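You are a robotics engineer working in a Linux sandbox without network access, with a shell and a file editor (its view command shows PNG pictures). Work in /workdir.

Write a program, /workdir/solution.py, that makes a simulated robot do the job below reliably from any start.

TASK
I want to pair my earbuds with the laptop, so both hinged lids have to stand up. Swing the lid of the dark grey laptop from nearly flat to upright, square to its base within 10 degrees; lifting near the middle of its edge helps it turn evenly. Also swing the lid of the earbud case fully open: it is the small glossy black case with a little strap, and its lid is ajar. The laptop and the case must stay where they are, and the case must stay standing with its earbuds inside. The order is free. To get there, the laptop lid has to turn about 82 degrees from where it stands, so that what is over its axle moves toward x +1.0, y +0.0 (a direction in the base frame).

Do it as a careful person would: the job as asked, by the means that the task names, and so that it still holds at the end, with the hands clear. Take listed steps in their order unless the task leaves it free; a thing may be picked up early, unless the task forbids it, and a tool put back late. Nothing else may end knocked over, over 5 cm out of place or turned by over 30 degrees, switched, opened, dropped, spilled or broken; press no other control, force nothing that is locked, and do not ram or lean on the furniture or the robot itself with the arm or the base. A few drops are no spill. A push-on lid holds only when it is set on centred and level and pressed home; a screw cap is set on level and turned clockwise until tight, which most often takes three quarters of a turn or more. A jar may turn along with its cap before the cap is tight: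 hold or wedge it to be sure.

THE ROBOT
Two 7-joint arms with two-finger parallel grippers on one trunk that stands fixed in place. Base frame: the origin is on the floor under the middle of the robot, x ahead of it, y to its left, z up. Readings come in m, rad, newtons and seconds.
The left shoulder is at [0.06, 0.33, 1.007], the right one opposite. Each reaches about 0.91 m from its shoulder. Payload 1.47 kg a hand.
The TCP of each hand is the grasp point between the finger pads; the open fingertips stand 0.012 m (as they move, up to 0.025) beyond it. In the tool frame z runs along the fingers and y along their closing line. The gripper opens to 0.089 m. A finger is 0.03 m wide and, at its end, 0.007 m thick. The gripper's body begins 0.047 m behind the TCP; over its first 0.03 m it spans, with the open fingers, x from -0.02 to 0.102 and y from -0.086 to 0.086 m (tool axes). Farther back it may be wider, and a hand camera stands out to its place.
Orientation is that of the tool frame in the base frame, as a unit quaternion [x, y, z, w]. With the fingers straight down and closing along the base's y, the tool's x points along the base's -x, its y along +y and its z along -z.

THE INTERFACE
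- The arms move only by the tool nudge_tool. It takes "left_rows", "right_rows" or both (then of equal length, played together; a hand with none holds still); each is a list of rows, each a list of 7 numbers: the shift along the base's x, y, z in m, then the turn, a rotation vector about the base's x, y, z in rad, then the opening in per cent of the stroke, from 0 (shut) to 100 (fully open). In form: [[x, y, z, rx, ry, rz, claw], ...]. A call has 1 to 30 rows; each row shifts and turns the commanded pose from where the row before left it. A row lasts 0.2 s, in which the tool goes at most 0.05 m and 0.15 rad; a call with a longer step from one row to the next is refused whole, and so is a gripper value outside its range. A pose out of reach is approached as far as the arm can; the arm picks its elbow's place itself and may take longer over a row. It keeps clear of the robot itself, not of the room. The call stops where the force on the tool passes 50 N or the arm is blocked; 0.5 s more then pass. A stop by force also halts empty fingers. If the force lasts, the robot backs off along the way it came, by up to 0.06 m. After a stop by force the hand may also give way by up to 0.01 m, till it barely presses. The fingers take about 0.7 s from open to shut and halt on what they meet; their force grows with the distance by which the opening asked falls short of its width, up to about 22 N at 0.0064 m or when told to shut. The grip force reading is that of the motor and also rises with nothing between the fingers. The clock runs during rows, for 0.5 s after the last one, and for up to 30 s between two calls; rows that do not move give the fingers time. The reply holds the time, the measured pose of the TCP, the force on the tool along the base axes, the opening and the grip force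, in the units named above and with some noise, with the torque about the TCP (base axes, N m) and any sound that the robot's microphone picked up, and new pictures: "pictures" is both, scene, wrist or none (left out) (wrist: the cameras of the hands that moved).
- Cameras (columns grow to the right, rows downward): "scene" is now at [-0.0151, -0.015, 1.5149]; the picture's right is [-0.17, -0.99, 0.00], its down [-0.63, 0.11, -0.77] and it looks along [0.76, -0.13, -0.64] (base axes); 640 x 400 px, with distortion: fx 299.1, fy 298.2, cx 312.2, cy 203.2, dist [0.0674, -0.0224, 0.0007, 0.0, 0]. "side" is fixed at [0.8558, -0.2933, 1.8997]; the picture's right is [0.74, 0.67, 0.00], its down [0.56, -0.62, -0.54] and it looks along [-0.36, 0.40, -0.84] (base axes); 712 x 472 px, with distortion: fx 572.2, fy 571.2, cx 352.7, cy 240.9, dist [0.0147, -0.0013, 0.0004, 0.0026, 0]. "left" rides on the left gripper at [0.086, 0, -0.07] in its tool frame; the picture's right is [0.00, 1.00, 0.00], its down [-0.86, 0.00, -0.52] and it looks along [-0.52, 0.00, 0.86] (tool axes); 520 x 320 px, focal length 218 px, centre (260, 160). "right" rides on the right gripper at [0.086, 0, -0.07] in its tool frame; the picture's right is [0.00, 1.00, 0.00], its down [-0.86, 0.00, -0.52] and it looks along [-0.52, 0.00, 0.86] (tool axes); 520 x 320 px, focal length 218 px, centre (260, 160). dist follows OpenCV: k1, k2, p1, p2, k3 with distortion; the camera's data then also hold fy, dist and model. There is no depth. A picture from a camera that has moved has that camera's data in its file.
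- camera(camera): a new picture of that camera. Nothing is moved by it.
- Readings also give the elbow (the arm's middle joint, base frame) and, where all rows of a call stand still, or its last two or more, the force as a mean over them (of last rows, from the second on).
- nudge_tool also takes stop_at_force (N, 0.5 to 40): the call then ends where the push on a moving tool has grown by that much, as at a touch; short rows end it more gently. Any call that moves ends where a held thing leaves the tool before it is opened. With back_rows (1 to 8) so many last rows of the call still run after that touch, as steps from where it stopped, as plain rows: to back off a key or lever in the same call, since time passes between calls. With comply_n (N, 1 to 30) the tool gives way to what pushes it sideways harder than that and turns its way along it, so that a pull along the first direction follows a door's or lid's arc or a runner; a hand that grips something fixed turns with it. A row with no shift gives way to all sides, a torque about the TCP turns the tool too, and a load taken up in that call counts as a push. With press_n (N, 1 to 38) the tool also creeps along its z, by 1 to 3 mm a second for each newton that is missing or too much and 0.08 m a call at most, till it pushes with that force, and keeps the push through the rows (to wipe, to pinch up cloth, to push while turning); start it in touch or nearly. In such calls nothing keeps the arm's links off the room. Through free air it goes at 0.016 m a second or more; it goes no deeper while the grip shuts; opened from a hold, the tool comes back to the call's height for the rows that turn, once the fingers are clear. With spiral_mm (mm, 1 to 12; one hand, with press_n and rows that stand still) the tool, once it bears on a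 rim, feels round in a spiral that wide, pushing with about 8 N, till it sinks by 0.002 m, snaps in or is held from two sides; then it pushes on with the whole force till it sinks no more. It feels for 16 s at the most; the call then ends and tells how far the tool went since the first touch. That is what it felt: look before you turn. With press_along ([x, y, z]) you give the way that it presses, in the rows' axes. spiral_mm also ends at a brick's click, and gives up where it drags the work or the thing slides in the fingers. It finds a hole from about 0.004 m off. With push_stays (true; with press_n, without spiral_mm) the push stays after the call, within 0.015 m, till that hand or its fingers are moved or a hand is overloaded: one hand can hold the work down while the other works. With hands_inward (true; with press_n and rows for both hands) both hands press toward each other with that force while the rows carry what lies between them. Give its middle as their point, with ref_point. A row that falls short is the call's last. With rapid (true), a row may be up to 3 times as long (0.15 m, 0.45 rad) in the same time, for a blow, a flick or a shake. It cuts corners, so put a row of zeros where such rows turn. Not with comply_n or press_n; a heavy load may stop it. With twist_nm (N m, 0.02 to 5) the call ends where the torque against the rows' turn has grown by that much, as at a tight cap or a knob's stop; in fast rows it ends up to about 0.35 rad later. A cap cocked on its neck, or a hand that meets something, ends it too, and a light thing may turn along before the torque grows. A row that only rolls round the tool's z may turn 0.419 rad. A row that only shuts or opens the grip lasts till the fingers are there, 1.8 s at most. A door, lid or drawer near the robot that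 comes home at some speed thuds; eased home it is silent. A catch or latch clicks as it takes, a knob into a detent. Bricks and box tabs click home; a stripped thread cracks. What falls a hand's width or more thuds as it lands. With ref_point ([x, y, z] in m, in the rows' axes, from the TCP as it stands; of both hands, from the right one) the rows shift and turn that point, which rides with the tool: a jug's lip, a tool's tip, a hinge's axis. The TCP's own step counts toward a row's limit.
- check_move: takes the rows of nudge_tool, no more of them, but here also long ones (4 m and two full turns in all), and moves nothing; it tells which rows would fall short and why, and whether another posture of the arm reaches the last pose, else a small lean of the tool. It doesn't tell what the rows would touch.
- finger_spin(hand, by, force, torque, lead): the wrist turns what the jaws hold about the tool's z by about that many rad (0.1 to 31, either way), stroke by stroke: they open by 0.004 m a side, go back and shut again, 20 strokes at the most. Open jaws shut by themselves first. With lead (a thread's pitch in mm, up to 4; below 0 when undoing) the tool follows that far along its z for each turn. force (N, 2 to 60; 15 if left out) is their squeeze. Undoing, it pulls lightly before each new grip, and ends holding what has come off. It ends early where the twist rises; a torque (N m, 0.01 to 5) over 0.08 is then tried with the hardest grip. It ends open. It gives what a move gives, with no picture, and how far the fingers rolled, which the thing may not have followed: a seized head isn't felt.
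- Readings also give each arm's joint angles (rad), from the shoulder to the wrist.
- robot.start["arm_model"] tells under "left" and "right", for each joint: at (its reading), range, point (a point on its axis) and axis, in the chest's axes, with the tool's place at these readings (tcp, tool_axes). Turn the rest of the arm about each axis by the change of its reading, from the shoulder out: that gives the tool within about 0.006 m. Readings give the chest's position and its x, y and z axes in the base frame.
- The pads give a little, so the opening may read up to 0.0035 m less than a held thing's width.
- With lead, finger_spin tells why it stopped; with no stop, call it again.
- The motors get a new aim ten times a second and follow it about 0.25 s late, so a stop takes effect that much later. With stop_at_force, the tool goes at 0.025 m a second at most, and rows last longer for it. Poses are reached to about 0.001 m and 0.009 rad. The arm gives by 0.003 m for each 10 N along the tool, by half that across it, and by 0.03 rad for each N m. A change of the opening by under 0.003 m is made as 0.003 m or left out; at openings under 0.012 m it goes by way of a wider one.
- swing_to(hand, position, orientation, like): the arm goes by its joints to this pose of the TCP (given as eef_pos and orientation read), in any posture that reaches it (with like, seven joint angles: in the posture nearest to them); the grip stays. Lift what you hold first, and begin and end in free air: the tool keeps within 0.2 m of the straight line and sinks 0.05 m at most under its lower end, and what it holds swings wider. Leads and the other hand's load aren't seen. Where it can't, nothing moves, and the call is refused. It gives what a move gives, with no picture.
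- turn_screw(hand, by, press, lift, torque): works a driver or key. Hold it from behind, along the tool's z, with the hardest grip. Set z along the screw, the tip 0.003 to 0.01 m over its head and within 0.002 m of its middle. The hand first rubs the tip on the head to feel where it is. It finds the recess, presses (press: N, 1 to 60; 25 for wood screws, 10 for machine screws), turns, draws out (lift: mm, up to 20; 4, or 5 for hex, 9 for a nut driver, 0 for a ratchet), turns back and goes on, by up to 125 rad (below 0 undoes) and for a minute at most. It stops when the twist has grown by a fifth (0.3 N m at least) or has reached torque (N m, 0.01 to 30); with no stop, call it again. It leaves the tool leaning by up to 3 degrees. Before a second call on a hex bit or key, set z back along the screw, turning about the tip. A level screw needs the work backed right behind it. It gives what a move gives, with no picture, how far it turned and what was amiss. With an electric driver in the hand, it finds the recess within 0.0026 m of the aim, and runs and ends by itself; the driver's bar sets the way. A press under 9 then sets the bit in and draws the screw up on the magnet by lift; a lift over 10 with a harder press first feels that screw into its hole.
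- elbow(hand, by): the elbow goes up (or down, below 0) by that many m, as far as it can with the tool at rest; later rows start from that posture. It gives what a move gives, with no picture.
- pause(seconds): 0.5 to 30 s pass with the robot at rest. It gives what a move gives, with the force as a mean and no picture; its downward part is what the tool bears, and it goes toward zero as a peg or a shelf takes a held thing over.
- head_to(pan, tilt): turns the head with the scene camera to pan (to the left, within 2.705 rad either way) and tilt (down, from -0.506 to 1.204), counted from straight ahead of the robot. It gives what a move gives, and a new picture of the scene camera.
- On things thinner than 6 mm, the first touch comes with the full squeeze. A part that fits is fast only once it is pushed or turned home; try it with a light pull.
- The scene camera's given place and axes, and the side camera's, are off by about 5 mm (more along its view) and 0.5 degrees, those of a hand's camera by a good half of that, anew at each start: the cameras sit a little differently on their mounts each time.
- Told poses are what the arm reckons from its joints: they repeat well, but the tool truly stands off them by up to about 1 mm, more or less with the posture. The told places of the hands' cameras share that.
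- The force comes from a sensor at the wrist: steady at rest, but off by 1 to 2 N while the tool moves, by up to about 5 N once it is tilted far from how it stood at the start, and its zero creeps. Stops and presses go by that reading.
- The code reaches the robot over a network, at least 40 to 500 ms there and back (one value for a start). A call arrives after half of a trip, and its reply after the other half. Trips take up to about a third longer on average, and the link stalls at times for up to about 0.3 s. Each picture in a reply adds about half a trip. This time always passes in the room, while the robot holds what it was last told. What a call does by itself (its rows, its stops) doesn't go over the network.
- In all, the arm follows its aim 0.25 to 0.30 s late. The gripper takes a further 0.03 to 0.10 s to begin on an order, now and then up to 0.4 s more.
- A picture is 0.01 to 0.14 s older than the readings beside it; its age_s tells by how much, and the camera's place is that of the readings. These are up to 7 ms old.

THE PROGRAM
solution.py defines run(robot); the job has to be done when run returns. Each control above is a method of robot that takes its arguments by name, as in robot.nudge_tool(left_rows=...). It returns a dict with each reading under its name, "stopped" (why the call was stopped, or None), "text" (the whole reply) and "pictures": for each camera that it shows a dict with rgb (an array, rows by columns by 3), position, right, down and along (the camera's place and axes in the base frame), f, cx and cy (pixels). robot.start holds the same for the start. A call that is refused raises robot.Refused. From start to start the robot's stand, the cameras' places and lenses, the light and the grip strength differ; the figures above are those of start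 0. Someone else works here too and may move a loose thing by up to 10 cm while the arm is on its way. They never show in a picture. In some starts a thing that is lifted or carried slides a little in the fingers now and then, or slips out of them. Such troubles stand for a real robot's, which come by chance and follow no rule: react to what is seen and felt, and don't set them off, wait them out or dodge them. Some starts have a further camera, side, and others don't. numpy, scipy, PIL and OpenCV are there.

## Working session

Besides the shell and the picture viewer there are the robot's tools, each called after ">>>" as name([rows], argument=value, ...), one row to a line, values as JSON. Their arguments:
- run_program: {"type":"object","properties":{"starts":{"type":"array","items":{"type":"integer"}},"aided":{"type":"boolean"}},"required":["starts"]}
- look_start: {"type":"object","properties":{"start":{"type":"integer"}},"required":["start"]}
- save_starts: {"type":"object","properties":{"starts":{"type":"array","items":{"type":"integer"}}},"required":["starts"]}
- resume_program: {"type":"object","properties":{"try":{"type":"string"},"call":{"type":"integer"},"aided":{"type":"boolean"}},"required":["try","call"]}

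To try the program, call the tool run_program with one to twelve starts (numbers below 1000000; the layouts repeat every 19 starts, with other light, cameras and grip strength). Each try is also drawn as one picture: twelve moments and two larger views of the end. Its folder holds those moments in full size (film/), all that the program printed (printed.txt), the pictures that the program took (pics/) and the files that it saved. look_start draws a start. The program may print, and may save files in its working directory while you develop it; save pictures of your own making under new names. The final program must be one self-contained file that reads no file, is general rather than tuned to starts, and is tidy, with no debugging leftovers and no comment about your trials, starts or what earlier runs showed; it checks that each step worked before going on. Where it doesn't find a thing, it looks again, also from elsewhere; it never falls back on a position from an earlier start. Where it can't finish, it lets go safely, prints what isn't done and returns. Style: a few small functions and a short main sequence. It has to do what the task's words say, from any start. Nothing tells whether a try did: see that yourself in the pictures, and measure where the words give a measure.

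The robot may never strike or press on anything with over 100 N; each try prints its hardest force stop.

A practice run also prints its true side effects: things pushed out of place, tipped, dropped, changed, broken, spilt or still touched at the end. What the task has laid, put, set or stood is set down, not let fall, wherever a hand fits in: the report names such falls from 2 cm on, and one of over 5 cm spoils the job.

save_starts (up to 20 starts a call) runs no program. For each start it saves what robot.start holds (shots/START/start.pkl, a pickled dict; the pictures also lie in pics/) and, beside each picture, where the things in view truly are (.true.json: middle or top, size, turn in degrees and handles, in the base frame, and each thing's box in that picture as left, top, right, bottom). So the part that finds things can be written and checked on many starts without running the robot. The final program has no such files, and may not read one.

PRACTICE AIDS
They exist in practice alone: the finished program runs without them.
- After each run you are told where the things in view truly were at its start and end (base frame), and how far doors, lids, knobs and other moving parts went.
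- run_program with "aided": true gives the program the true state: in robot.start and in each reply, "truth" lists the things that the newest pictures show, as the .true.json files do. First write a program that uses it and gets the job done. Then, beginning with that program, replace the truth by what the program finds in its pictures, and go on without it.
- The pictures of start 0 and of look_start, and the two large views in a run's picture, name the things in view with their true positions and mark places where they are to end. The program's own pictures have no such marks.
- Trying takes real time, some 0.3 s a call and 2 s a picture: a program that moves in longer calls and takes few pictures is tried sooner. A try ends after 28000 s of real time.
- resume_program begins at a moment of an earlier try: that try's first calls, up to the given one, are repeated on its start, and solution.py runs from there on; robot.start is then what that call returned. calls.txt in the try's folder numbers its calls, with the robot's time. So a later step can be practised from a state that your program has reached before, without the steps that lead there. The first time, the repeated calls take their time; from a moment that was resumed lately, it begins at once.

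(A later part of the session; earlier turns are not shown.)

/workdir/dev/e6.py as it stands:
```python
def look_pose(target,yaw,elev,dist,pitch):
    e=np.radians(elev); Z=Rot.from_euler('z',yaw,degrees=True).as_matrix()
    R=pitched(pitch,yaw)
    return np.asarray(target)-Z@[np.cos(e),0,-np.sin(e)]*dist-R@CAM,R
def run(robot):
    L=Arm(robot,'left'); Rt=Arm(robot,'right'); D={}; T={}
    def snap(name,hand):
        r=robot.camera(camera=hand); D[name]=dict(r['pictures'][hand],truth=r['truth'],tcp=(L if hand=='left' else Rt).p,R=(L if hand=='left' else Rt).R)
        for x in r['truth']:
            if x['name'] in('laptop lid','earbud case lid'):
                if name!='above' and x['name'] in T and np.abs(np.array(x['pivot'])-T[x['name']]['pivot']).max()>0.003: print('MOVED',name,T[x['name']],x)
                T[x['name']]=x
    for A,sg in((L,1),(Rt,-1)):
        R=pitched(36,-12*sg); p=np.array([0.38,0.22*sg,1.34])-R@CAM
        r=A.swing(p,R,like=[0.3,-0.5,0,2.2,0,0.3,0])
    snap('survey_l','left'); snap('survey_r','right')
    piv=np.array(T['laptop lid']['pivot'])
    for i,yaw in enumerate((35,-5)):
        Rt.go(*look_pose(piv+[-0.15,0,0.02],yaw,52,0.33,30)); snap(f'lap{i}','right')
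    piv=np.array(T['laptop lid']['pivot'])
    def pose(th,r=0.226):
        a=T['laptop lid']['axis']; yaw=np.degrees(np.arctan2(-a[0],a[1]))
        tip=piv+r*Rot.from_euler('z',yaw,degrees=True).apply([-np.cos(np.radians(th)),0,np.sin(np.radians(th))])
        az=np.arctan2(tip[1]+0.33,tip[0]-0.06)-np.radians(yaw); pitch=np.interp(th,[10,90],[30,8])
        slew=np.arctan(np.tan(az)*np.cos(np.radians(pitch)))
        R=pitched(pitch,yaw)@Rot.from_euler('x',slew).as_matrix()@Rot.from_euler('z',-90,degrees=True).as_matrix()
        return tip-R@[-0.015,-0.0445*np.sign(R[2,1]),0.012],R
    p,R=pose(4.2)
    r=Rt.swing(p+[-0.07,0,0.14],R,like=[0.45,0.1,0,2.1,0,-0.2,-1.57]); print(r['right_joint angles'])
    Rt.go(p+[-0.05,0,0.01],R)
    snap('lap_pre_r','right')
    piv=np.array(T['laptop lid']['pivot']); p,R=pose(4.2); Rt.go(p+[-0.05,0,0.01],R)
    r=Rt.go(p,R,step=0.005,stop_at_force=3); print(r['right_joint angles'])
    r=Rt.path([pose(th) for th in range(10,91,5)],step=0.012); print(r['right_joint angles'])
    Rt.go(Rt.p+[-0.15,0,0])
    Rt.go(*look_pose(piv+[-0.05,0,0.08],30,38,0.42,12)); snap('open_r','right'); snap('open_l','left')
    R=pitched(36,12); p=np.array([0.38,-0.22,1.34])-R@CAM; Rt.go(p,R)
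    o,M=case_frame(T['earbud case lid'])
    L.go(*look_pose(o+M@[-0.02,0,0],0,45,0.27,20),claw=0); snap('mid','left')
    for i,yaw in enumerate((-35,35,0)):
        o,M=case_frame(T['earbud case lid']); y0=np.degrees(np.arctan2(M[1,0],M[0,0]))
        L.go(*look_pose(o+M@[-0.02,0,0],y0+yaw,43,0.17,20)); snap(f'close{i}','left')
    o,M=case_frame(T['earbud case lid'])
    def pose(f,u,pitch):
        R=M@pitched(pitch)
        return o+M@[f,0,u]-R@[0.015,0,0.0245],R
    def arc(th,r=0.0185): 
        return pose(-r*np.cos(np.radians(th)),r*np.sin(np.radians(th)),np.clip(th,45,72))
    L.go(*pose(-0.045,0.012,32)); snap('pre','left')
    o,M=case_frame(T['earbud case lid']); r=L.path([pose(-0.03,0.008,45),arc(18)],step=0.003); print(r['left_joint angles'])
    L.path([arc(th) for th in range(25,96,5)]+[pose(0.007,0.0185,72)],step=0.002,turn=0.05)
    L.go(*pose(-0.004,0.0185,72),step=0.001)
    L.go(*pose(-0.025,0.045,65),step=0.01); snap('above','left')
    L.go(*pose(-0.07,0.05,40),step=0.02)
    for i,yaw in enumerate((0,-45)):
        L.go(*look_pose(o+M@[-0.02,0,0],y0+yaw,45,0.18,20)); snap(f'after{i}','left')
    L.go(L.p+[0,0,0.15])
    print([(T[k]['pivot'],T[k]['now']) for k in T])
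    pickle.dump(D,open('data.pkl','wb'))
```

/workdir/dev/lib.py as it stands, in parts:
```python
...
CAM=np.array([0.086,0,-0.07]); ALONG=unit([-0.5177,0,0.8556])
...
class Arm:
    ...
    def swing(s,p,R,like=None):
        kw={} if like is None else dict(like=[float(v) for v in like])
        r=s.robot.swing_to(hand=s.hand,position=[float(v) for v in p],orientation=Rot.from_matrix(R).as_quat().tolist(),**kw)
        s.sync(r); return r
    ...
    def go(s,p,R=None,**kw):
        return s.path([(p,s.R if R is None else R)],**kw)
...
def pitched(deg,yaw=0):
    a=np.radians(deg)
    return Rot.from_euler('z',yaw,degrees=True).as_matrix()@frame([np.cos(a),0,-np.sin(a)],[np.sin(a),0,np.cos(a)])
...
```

>>> run_program(starts=[0,1,2,3], aided=true)

```text
start 0: the program ran to its end; ended at 71 s after 41 calls; force stops 0; side effects: none; picture: runs/011_start0/film.png
truly, at the start (base frame, m): laptop lid middle [0.732, -0.05, 0.965], turned to 8.3 degrees (shut 0.0, open 125.0); earbud case lid middle [0.706, 0.289, 0.99], turned to 29.9 degrees (shut 0.0, open 95.0)
truly, at the end (base frame, m): laptop lid middle [0.854, -0.05, 1.068], turned to 90.0 degrees (shut 0.0, open 125.0); earbud case lid middle [0.726, 0.287, 0.986], turned to 95.0 degrees (shut 0.0, open 95.0); left earbud middle [0.701, 0.293, 0.963], turned -87.0 degrees; right earbud middle [0.701, 0.272, 0.969], turned -88.0 degrees; earbud case middle [0.7, 0.27, 0.948], turned -91.0 degrees; phone middle [0.95, 0.293, 1.072], turned -90.0 degrees; phone side key middle [0.958, 0.268, 1.109], slid to -0.0 (shut 0.0, open 0.001); left control key middle [0.58, -0.303, 0.948], slid to -0.0 (shut 0.0, open 0.002); function key middle [0.58, -0.327, 0.948], slid to -0.0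 (shut 0.0, open 0.002); left shift key middle [0.6, -0.311, 0.949], slid to -0.0 (shut 0.0, open 0.002); left alt key middle [0.58, -0.351, 0.948], slid to -0.0 (shut 0.0, open 0.002); z key middle [0.6, -0.342, 0.949], slid to -0.0 (shut 0.0, open 0.002); caps lock key middle [0.621, -0.307, 0.95], slid to -0.0 (shut 0.0, open 0.002); x key middle [0.6, -0.361, 0.949], slid to -0.0 (shut 0.0, open 0.002); a key middle [0.621, -0.333, 0.95], slid to -0.0 (shut 0.0, open 0.002); tab key middle [0.642, -0.304, 0.952], slid to -0.0 (shut 0.0, open 0.002)
truly, parts that move: laptop lid turns from 0 (shut) to 125 (open) degrees: 8.3 at the start, 8.3 to 90 on the way, 90 at the end; earbud case lid turns from 0 (shut) to 95 (open) degrees: 29.9 at the start, 29.8 to 95 on the way, 95 at the end; left control key slides from 0 (shut) to 2 (open) mm: -0 at the start, -0 to -0 on the way, -0 at the end; function key slides from 0 (shut) to 2 (open) mm: -0 at the start, -0 to -0 on the way, -0 at the end; left shift key slides from 0 (shut) to 2 (open) mm: -0 at the start, -0 to -0 on the way, -0 at the end; left alt key slides from 0 (shut) to 2 (open) mm: -0 at the start, -0 to -0 on the way, -0 at the end; z key slides from 0 (shut) to 2 (open) mm: -0 at the start, -0 to -0 on the way, -0 at the end; caps lock key slides from 0 (shut) to 2 (open) mm: -0 at the start, -0 to -0 on the way, -0 at the end
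[0.122, -0.216, 0.389, 2.311, 0.007, -0.059, -1.265]
[-0.239, 0.367, 0.927, 2.19, 0.649, -0.517, -2.101]
[0.52, 0.735, -0.131, 1.038, 0.885, -0.089, -2.314]
[2.288, -0.183, -2.143, 2.208, 0.71, 0.028, -0.518]
[([0.852, -0.05, 0.946], 90.0), ([0.712, 0.284, 0.973], 95.0)]

start 1: the program ran to its end; ended at 81 s after 41 calls; force stops 0; side effects: none; picture: runs/011_start1/film.png
truly, at the start (base frame, m): laptop lid middle [0.632, -0.1, 0.965], turned to 8.3 degrees (shut 0.0, open 125.0); earbud case lid middle [0.606, 0.239, 0.99], turned to 29.9 degrees (shut 0.0, open 95.0)
truly, at the end (base frame, m): laptop lid middle [0.754, -0.1, 1.068], turned to 89.8 degrees (shut 0.0, open 125.0); earbud case lid middle [0.626, 0.237, 0.986], turned to 95.0 degrees (shut 0.0, open 95.0); left earbud middle [0.601, 0.243, 0.963], turned -87.0 degrees; right earbud middle [0.601, 0.222, 0.969], turned -88.0 degrees; earbud case middle [0.6, 0.22, 0.948], turned -91.0 degrees; left control key middle [0.48, -0.353, 0.948], slid to -0.0 (shut 0.0, open 0.002); phone middle [0.85, 0.243, 1.072], turned -90.0 degrees; left shift key middle [0.5, -0.361, 0.949], slid to -0.0 (shut 0.0, open 0.002); function key middle [0.48, -0.377, 0.948], slid to -0.0 (shut 0.0, open 0.002); caps lock key middle [0.521, -0.357, 0.95], slid to -0.0 (shut 0.0, open 0.002); phone side key middle [0.858, 0.218, 1.109], slid to -0.0 (shut 0.0, open 0.001); tab key middle [0.542, -0.354, 0.952], slid to -0.0 (shut 0.0, open 0.002); left alt key middle [0.48, -0.401, 0.948], slid to -0.0 (shut 0.0, open 0.002); z key middle [0.5, -0.392, 0.949], slid to -0.0 (shut 0.0, open 0.002); a key middle [0.521, -0.383, 0.95], slid to -0.0 (shut 0.0, open 0.002); backtick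 key middle [0.563, -0.349, 0.953], slid to -0.0 (shut 0.0, open 0.002)
truly, parts that move: laptop lid turns from 0 (shut) to 125 (open) degrees: 8.3 at the start, 8.3 to 89.8 on the way, 89.8 at the end; earbud case lid turns from 0 (shut) to 95 (open) degrees: 29.9 at the start, 29.7 to 95 on the way, 95 at the end; left control key slides from 0 (shut) to 2 (open) mm: -0 at the start, -0 to -0 on the way, -0 at the end; left shift key slides from 0 (shut) to 2 (open) mm: -0 at the start, -0 to -0 on the way, -0 at the end; function key slides from 0 (shut) to 2 (open) mm: -0 at the start, -0 to -0 on the way, -0 at the end; caps lock key slides from 0 (shut) to 2 (open) mm: -0 at the start, -0 to -0 on the way, -0 at the end; tab key slides from 0 (shut) to 2 (open) mm: -0 at the start, -0 to -0 on the way, -0 at the end; left alt key slides from 0 (shut) to 2 (open) mm: -0 at the start, -0 to -0 on the way, -0 at the end
[0.387, -0.621, 0.136, 2.641, -0.077, 0.028, -1.178]
[0.068, -0.087, 0.389, 2.656, -0.033, -0.522, -1.288]
[0.096, 0.295, 0.372, 1.778, 0.368, -0.393, -1.957]
[1.672, -0.328, -1.227, 2.238, 1.977, -0.353, -1.709]
[([0.752, -0.1, 0.946], 89.8), ([0.612, 0.234, 0.973], 95.0)]

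start 2: the program ran to its end; ended at 69 s after 41 calls; force stops 0; side effects: none; picture: runs/011_start2/film.png
truly, at the start (base frame, m): laptop lid middle [0.682, -0.1, 0.965], turned to 8.3 degrees (shut 0.0, open 125.0); earbud case lid middle [0.656, 0.239, 0.99], turned to 29.9 degrees (shut 0.0, open 95.0)
truly, at the end (base frame, m): laptop lid middle [0.804, -0.1, 1.068], turned to 89.8 degrees (shut 0.0, open 125.0); earbud case lid middle [0.676, 0.237, 0.986], turned to 95.0 degrees (shut 0.0, open 95.0); left earbud middle [0.651, 0.243, 0.963], turned -87.0 degrees; right earbud middle [0.651, 0.222, 0.969], turned -88.0 degrees; earbud case middle [0.65, 0.22, 0.948], turned -91.0 degrees; phone middle [0.9, 0.243, 1.072], turned -90.0 degrees; phone side key middle [0.908, 0.218, 1.109], slid to -0.0 (shut 0.0, open 0.001); left control key middle [0.53, -0.353, 0.948], slid to -0.0 (shut 0.0, open 0.002); function key middle [0.53, -0.377, 0.948], slid to -0.0 (shut 0.0, open 0.002); left shift key middle [0.55, -0.361, 0.949], slid to -0.0 (shut 0.0, open 0.002); caps lock key middle [0.571, -0.357, 0.95], slid to -0.0 (shut 0.0, open 0.002); left alt key middle [0.53, -0.401, 0.948], slid to -0.0 (shut 0.0, open 0.002); z key middle [0.55, -0.392, 0.949], slid to -0.0 (shut 0.0, open 0.002); tab key middle [0.592, -0.354, 0.952], slid to -0.0 (shut 0.0, open 0.002); a key middle [0.571, -0.383, 0.95], slid to -0.0 (shut 0.0, open 0.002); x key middle [0.55, -0.411, 0.949], slid to -0.0 (shut 0.0, open 0.002)
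truly, parts that move: laptop lid turns from 0 (shut) to 125 (open) degrees: 8.3 at the start, 8.3 to 89.8 on the way, 89.8 at the end; earbud case lid turns from 0 (shut) to 95 (open) degrees: 29.9 at the start, 29.8 to 95 on the way, 95 at the end; left control key slides from 0 (shut) to 2 (open) mm: -0 at the start, -0 to -0 on the way, -0 at the end; function key slides from 0 (shut) to 2 (open) mm: -0 at the start, -0 to -0 on the way, -0 at the end; left shift key slides from 0 (shut) to 2 (open) mm: -0 at the start, -0 to -0 on the way, -0 at the end; caps lock key slides from 0 (shut) to 2 (open) mm: -0 at the start, -0 to -0 on the way, -0 at the end; left alt key slides from 0 (shut) to 2 (open) mm: -0 at the start, -0 to -0 on the way, -0 at the end; z key slides from 0 (shut) to 2 (open) mm: -0 at the start, -0 to -0 on the way, -0 at the end
[0.328, -0.445, 0.127, 2.513, -0.171, -0.017, -1.131]
[-0.216, 0.07, 0.698, 2.496, 0.164, -0.501, -1.513]
[0.22, 0.454, 0.257, 1.513, 0.559, -0.304, -2.164]
['left hand out of reach, approached as far as the arm can: row 10 (row 10: joint 1, 6 at its end (1 is at the shoulder); short by 0.006 m and 0.07 rad)']
[1.016, -0.012, -0.735, 2.314, 1.141, 0.01, -0.742]
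[([0.802, -0.1, 0.946], 89.8), ([0.662, 0.234, 0.973], 95.0)]

start 3: the program ran to its end; ended at 67 s after 41 calls; force stops 0; side effects: none; picture: runs/011_start3/film.png
truly, at the start (base frame, m): laptop lid middle [0.732, -0.05, 0.965], turned to 8.3 degrees (shut 0.0, open 125.0); earbud case lid middle [0.706, 0.289, 0.99], turned to 29.9 degrees (shut 0.0, open 95.0)
truly, at the end (base frame, m): laptop lid middle [0.854, -0.05, 1.068], turned to 90.0 degrees (shut 0.0, open 125.0); earbud case lid middle [0.726, 0.287, 0.986], turned to 95.0 degrees (shut 0.0, open 95.0); left earbud middle [0.702, 0.294, 0.963], turned -80.0 degrees; right earbud middle [0.701, 0.272, 0.969], turned -88.0 degrees; earbud case middle [0.7, 0.27, 0.948], turned -91.0 degrees; phone middle [0.95, 0.293, 1.072], turned -90.0 degrees; phone side key middle [0.958, 0.268, 1.109], slid to -0.0 (shut 0.0, open 0.001); left control key middle [0.58, -0.303, 0.948], slid to -0.0 (shut 0.0, open 0.002); function key middle [0.58, -0.327, 0.948], slid to -0.0 (shut 0.0, open 0.002); left shift key middle [0.6, -0.311, 0.949], slid to -0.0 (shut 0.0, open 0.002); left alt key middle [0.58, -0.351, 0.948], slid to -0.0 (shut 0.0, open 0.002); z key middle [0.6, -0.342, 0.949], slid to -0.0 (shut 0.0, open 0.002); caps lock key middle [0.621, -0.307, 0.95], slid to -0.0 (shut 0.0, open 0.002); x key middle [0.6, -0.361, 0.949], slid to -0.0 (shut 0.0, open 0.002); a key middle [0.621, -0.333, 0.95], slid to -0.0 (shut 0.0, open 0.002); tab key middle [0.642, -0.304, 0.952], slid to -0.0 (shut 0.0, open 0.002)
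truly, parts that move: laptop lid turns from 0 (shut) to 125 (open) degrees: 8.3 at the start, 8.3 to 90 on the way, 90 at the end; earbud case lid turns from 0 (shut) to 95 (open) degrees: 29.9 at the start, 29.7 to 95 on the way, 95 at the end; left control key slides from 0 (shut) to 2 (open) mm: -0 at the start, -0 to -0 on the way, -0 at the end; function key slides from 0 (shut) to 2 (open) mm: -0 at the start, -0 to -0 on the way, -0 at the end; left shift key slides from 0 (shut) to 2 (open) mm: -0 at the start, -0 to -0 on the way, -0 at the end; left alt key slides from 0 (shut) to 2 (open) mm: -0 at the start, -0 to -0 on the way, -0 at the end; z key slides from 0 (shut) to 2 (open) mm: -0 at the start, -0 to -0 on the way, -0 at the end; caps lock key slides from 0 (shut) to 2 (open) mm: -0 at the start, -0 to -0 on the way, -0 at the end
[0.113, -0.216, 0.398, 2.309, 0.014, -0.058, -1.269]
[-0.244, 0.365, 0.922, 2.194, 0.621, -0.506, -2.089]
[0.531, 0.735, -0.14, 1.033, 0.922, -0.093, -2.342]
[2.299, -0.188, -2.145, 2.206, 0.749, 0.014, -0.55]
[([0.852, -0.05, 0.946], 90.0), ([0.712, 0.284, 0.973], 95.0)]
```

```bash
cd /workdir; cat > /tmp/design.py <<'EOF'
exec(open('dev/lib.py').read())
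F=np.array([[-19.5,12.5,0.5],[-19.5,-12.5,0.5],[-22,0,-12]])/1000
M=Rot.from_euler('x',-17.5,degrees=True).as_matrix()
C0=np.column_stack([[0,1,0],np.cross(ALONG,[0,1,0]),ALONG])
def view(az,el,dist,yaw,pitch,roll):
    e=np.radians(el); c=M@[-0.02,0,0]-Rot.from_euler('z',az,degrees=True).apply([np.cos(e),0,-np.sin(e)])*dist
    R=pitched(pitch,yaw)@Rot.from_euler('z',roll,degrees=True).as_matrix(); return c,R
def ev(name,V,zprior=None):
    V=[view(*v) for v in V]; n=len(V)
    def h(x):
        P=(Rot.from_rotvec(x[3:6]).as_matrix()@M@F.T).T+x[:3]; out=[]
        for i,(c,R) in enumerate(V):
            C=R@C0; cc=c+C@x[6:9]+x[12+3*i:15+3*i]; C=C@Rot.from_rotvec(x[9:12]).as_matrix()
            d=(P-cc)@C; out.append(218*d[:,:2]/d[:,2:])
        return np.ravel(out)
    N=12+3*n; x=np.zeros(N); h0=h(x); J=np.array([(h(x+1e-6*e)-h0)/1e-6 for e in np.eye(N)]).T
    sig=np.r_[1,1,zprior or 1,0.03,0.03,1,0.002,0.002,0.003,[0.0035]*3,[0.0004]*(3*n)]
    S=np.linalg.inv(J.T@J/0.3**2+np.diag(1/sig**2))
    tips=[ (c-R@CAM+R@[0,0,0.0245]-0.015*np.abs(R[2,0])*np.array([0,0,1])) for c,R in V]
    print(name,'sd fau',np.sqrt(np.diag(M.T@S[:3,:3]@M))*1000,'px',(h0.reshape(n,-1,2).mean(1)+[260,160]).round().tolist(),'tips',np.round(np.array(tips)*1000).tolist())
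ev('yaw35',[(-35,43,.17,-35,20,0),(35,43,.17,35,20,0),(0,43,.17,0,20,0),(0,58,.14,0,32,17)])
ev('yaw35+z',[(-35,43,.17,-35,20,0),(35,43,.17,35,20,0),(0,43,.17,0,20,0),(0,58,.14,0,32,17)],0.0005)
ev('yaw20',[(-25,43,.17,-20,20,0),(25,43,.17,20,20,0),(0,58,.14,0,32,17)])
ev('yaw20+z',[(-25,43,.17,-20,20,0),(25,43,.17,20,20,0),(0,58,.14,0,32,17)],0.0005)
ev('transl+z',[(-30,43,.17,0,25,0),(30,43,.17,0,25,0),(0,58,.14,0,32,17)],0.0005)
ev('roll50',[(-35,40,.16,0,25,50),(35,40,.16,0,25,-50),(0,58,.14,0,32,17)])
ev('roll-50',[(-35,40,.16,0,25,-50),(35,40,.16,0,25,50),(0,58,.14,0,32,17)])
ev('roll80',[(-40,32,.14,0,35,80),(40,32,.14,0,35,-80),(0,45,.16,0,25,0),(0,58,.14,0,32,17)])
ev('roll-80',[(-40,32,.14,0,35,-80),(40,32,.14,0,35,80),(0,45,.16,0,25,0),(0,58,.14,0,32,17)])
ev('roll-60',[(-35,38,.15,0,35,-60),(35,38,.15,0,35,60),(0,45,.16,0,25,0),(0,58,.14,0,32,17)])
EOF
python3 /tmp/design.py
```

```text
yaw35 sd fau [0.4936 0.9162 1.4141] px [[261.0, 132.0], [261.0, 133.0], [262.0, 132.0], [291.0, 139.0]] tips [[-73.0, 37.0, -11.0], [-73.0, -37.0, -11.0], [-85.0, 0.0, -11.0], [-58.0, 25.0, -13.0]]
yaw35+z sd fau [0.4925 0.686  0.4822] px [[261.0, 132.0], [261.0, 133.0], [262.0, 132.0], [291.0, 139.0]] tips [[-73.0, 37.0, -11.0], [-73.0, -37.0, -11.0], [-85.0, 0.0, -11.0], [-58.0, 25.0, -13.0]]
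yaw20 sd fau [0.7925 1.2474 1.4836] px [[275.0, 132.0], [248.0, 133.0], [291.0, 139.0]] tips [[-77.0, 32.0, -11.0], [-77.0, -32.0, -11.0], [-58.0, 25.0, -13.0]]
yaw20+z sd fau [0.7895 0.9815 0.5217] px [[275.0, 132.0], [248.0, 133.0], [291.0, 139.0]] tips [[-77.0, 32.0, -11.0], [-77.0, -32.0, -11.0], [-58.0, 25.0, -13.0]]
transl+z sd fau [1.9301 1.4451 0.6084] px [[347.0, 129.0], [176.0, 129.0], [291.0, 139.0]] tips [[-78.0, 62.0, -16.0], [-78.0, -62.0, -16.0], [-58.0, 25.0, -13.0]]
roll50 sd fau [2.0568 0.6502 1.1085] px [[441.0, -22.0], [84.0, -16.0], [291.0, 139.0]] tips [[-58.0, 136.0, 4.0], [-58.0, -136.0, 4.0], [-58.0, 25.0, -13.0]]
roll-50 sd fau [2.1855 0.5948 1.1228] px [[266.0, 168.0], [256.0, 166.0], [291.0, 139.0]] tips [[-58.0, 4.0, 4.0], [-58.0, -4.0, 4.0], [-58.0, 25.0, -13.0]]
roll80 sd fau [1.822  0.5078 1.1991] px [[346.0, -279.0], [176.0, -261.0], [262.0, 120.0], [291.0, 139.0]] tips [[-42.0, 161.0, 6.0], [-42.0, -161.0, 6.0], [-84.0, 0.0, -18.0], [-58.0, 25.0, -13.0]]
roll-80 sd fau [1.7533 0.4951 1.1417] px [[263.0, 168.0], [257.0, 165.0], [262.0, 120.0], [291.0, 139.0]] tips [[-42.0, -8.0, 6.0], [-42.0, 8.0, 6.0], [-84.0, 0.0, -18.0], [-58.0, 25.0, -13.0]]
roll-60 sd fau [1.7397 0.5341 1.1479] px [[281.0, 148.0], [241.0, 145.0], [262.0, 120.0], [291.0, 139.0]] tips [[-64.0, -7.0, -3.0], [-64.0, 7.0, -3.0], [-84.0, 0.0, -18.0], [-58.0, 25.0, -13.0]]
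```

```bash
cd /workdir; python3 - <<'EOF'
import pickle,numpy as np
from PIL import Image
W=Image.new('RGB',(1800,1230))
for i in range(18):
    im=Image.open(f'shots/{i}/pics/000_{"left" if i%2 else "right"}.png').crop((40,180,190,320)).resize((300,280),Image.BICUBIC).point(lambda v:min(255,330*(v/255)**0.6))
    W.paste(im,(300*(i%6),280*(i//6)))
for i in range(4):
    D=pickle.load(open(f'runs/011_start{i}/data.pkl','rb'))
    im=Image.fromarray(D['close2']['rgb']).crop((185,175,335,305)).resize((450,390),Image.BICUBIC).point(lambda v:min(255,330*(v/255)**0.6))
    W.paste(im,(450*i,840))
W.save('/tmp/a.png')
EOF
```

```text
(no output)
```

View /tmp/a.png

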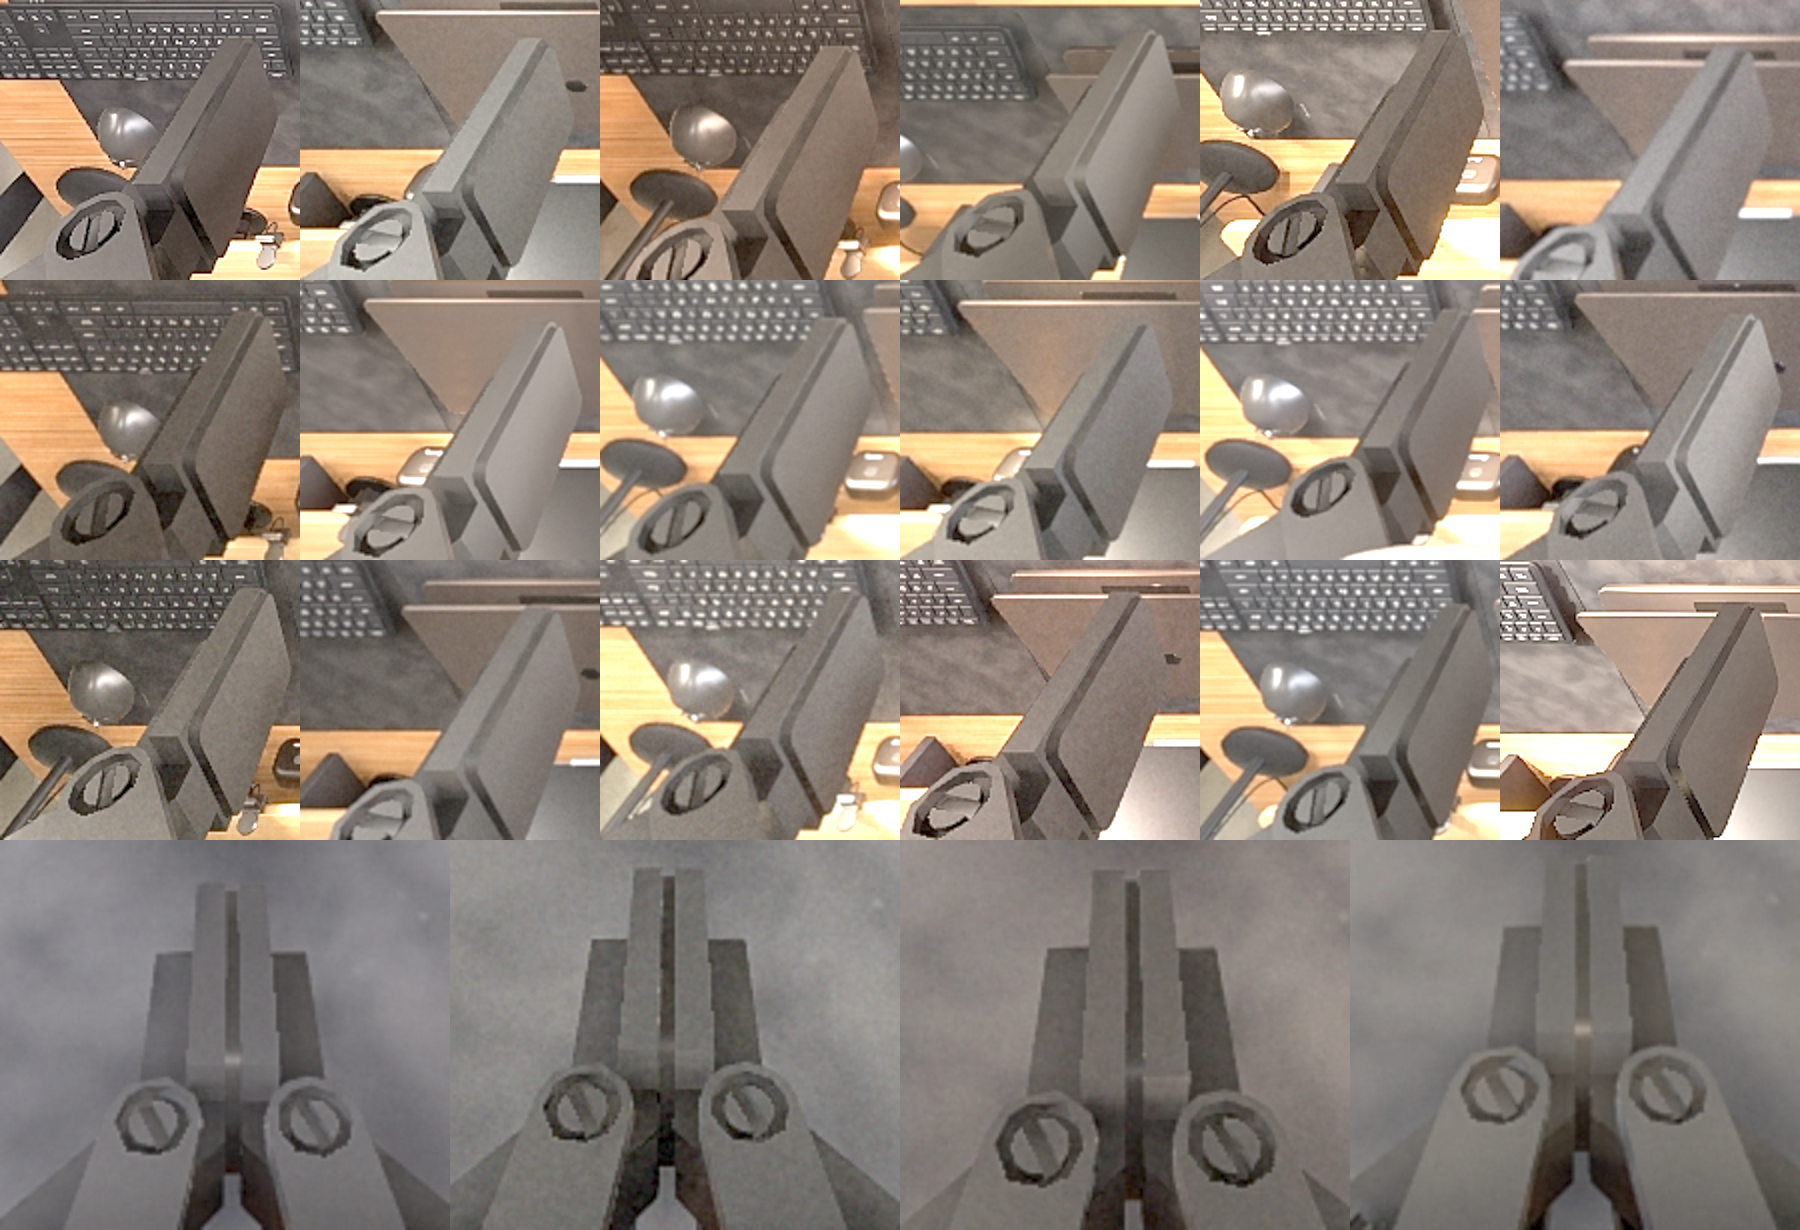

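```bash
cd /workdir; python3 - <<'EOF'
s=open('dev/e6.py').read()
s=s.replace("def look_pose(target,yaw,elev,dist,pitch):","def look_pose(target,yaw,elev,dist,pitch,az=0):").replace("Z=Rot.from_euler('z',yaw,degrees=True).as_matrix()","Z=Rot.from_euler('z',yaw+az,degrees=True).as_matrix()")
s=s.replace("R=pitched(36,-12*sg); p=np.array([0.38,0.22*sg,1.34])-R@CAM","R=pitched(40,-12*sg); p=np.array([0.43,0.22*sg,1.33])-R@CAM")
s=s.replace("r=A.swing(p,R,like=[0.3,-0.5,0,2.2,0,0.3,0])","r=A.swing(p,R,like=[0.2,-0.6,0,2.2,0,0.3,0]); A.go(p,R,claw=0); robot.pause(seconds=0.5)")
s=s.replace("""    for i,yaw in enumerate((35,-5)):
        Rt.go(*look_pose(piv+[-0.15,0,0.02],yaw,52,0.33,30)); snap(f'lap{i}','right')
""","""    Rt.go(*look_pose(piv+[-0.15,0,0.02],25,56,0.33,35)); snap('lap0','right')
""")
s=s.replace("; print(r['right_joint angles'])","").replace("Rt.go(p+[-0.05,0,0.01],R)\n    snap","Rt.go(p+[-0.05,0,0.01],R,claw=100)\n    snap")
s=s.replace("R=pitched(36,12); p=np.array([0.38,-0.22,1.34])-R@CAM; Rt.go(p,R)","R=pitched(40,12); p=np.array([0.43,-0.22,1.33])-R@CAM; Rt.go(p,R,claw=0); snap('open_r2','right')")
s=s.replace("L.go(*look_pose(o+M@[-0.02,0,0],0,45,0.27,20),claw=0)","L.go(*look_pose(o+M@[-0.02,0,0],-8,50,0.25,32),claw=0)")
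s=s.replace("enumerate((-35,35,0))","enumerate((-28,28))").replace("y0+yaw,43,0.17,20))","y0,44,0.17,22,yaw))")
s=s.replace("enumerate((0,-45))","enumerate((-28,28))").replace("y0+yaw,45,0.18,20))","y0,48,0.17,25,yaw))")
s=s.replace("arc(18)]","arc(22)]").replace("range(25,96,5)","range(30,96,5)")
open('dev/e6.py','w').write(s)
EOF
cat dev/lib.py dev/e6.py > solution.py
```

```text
(no output)
```

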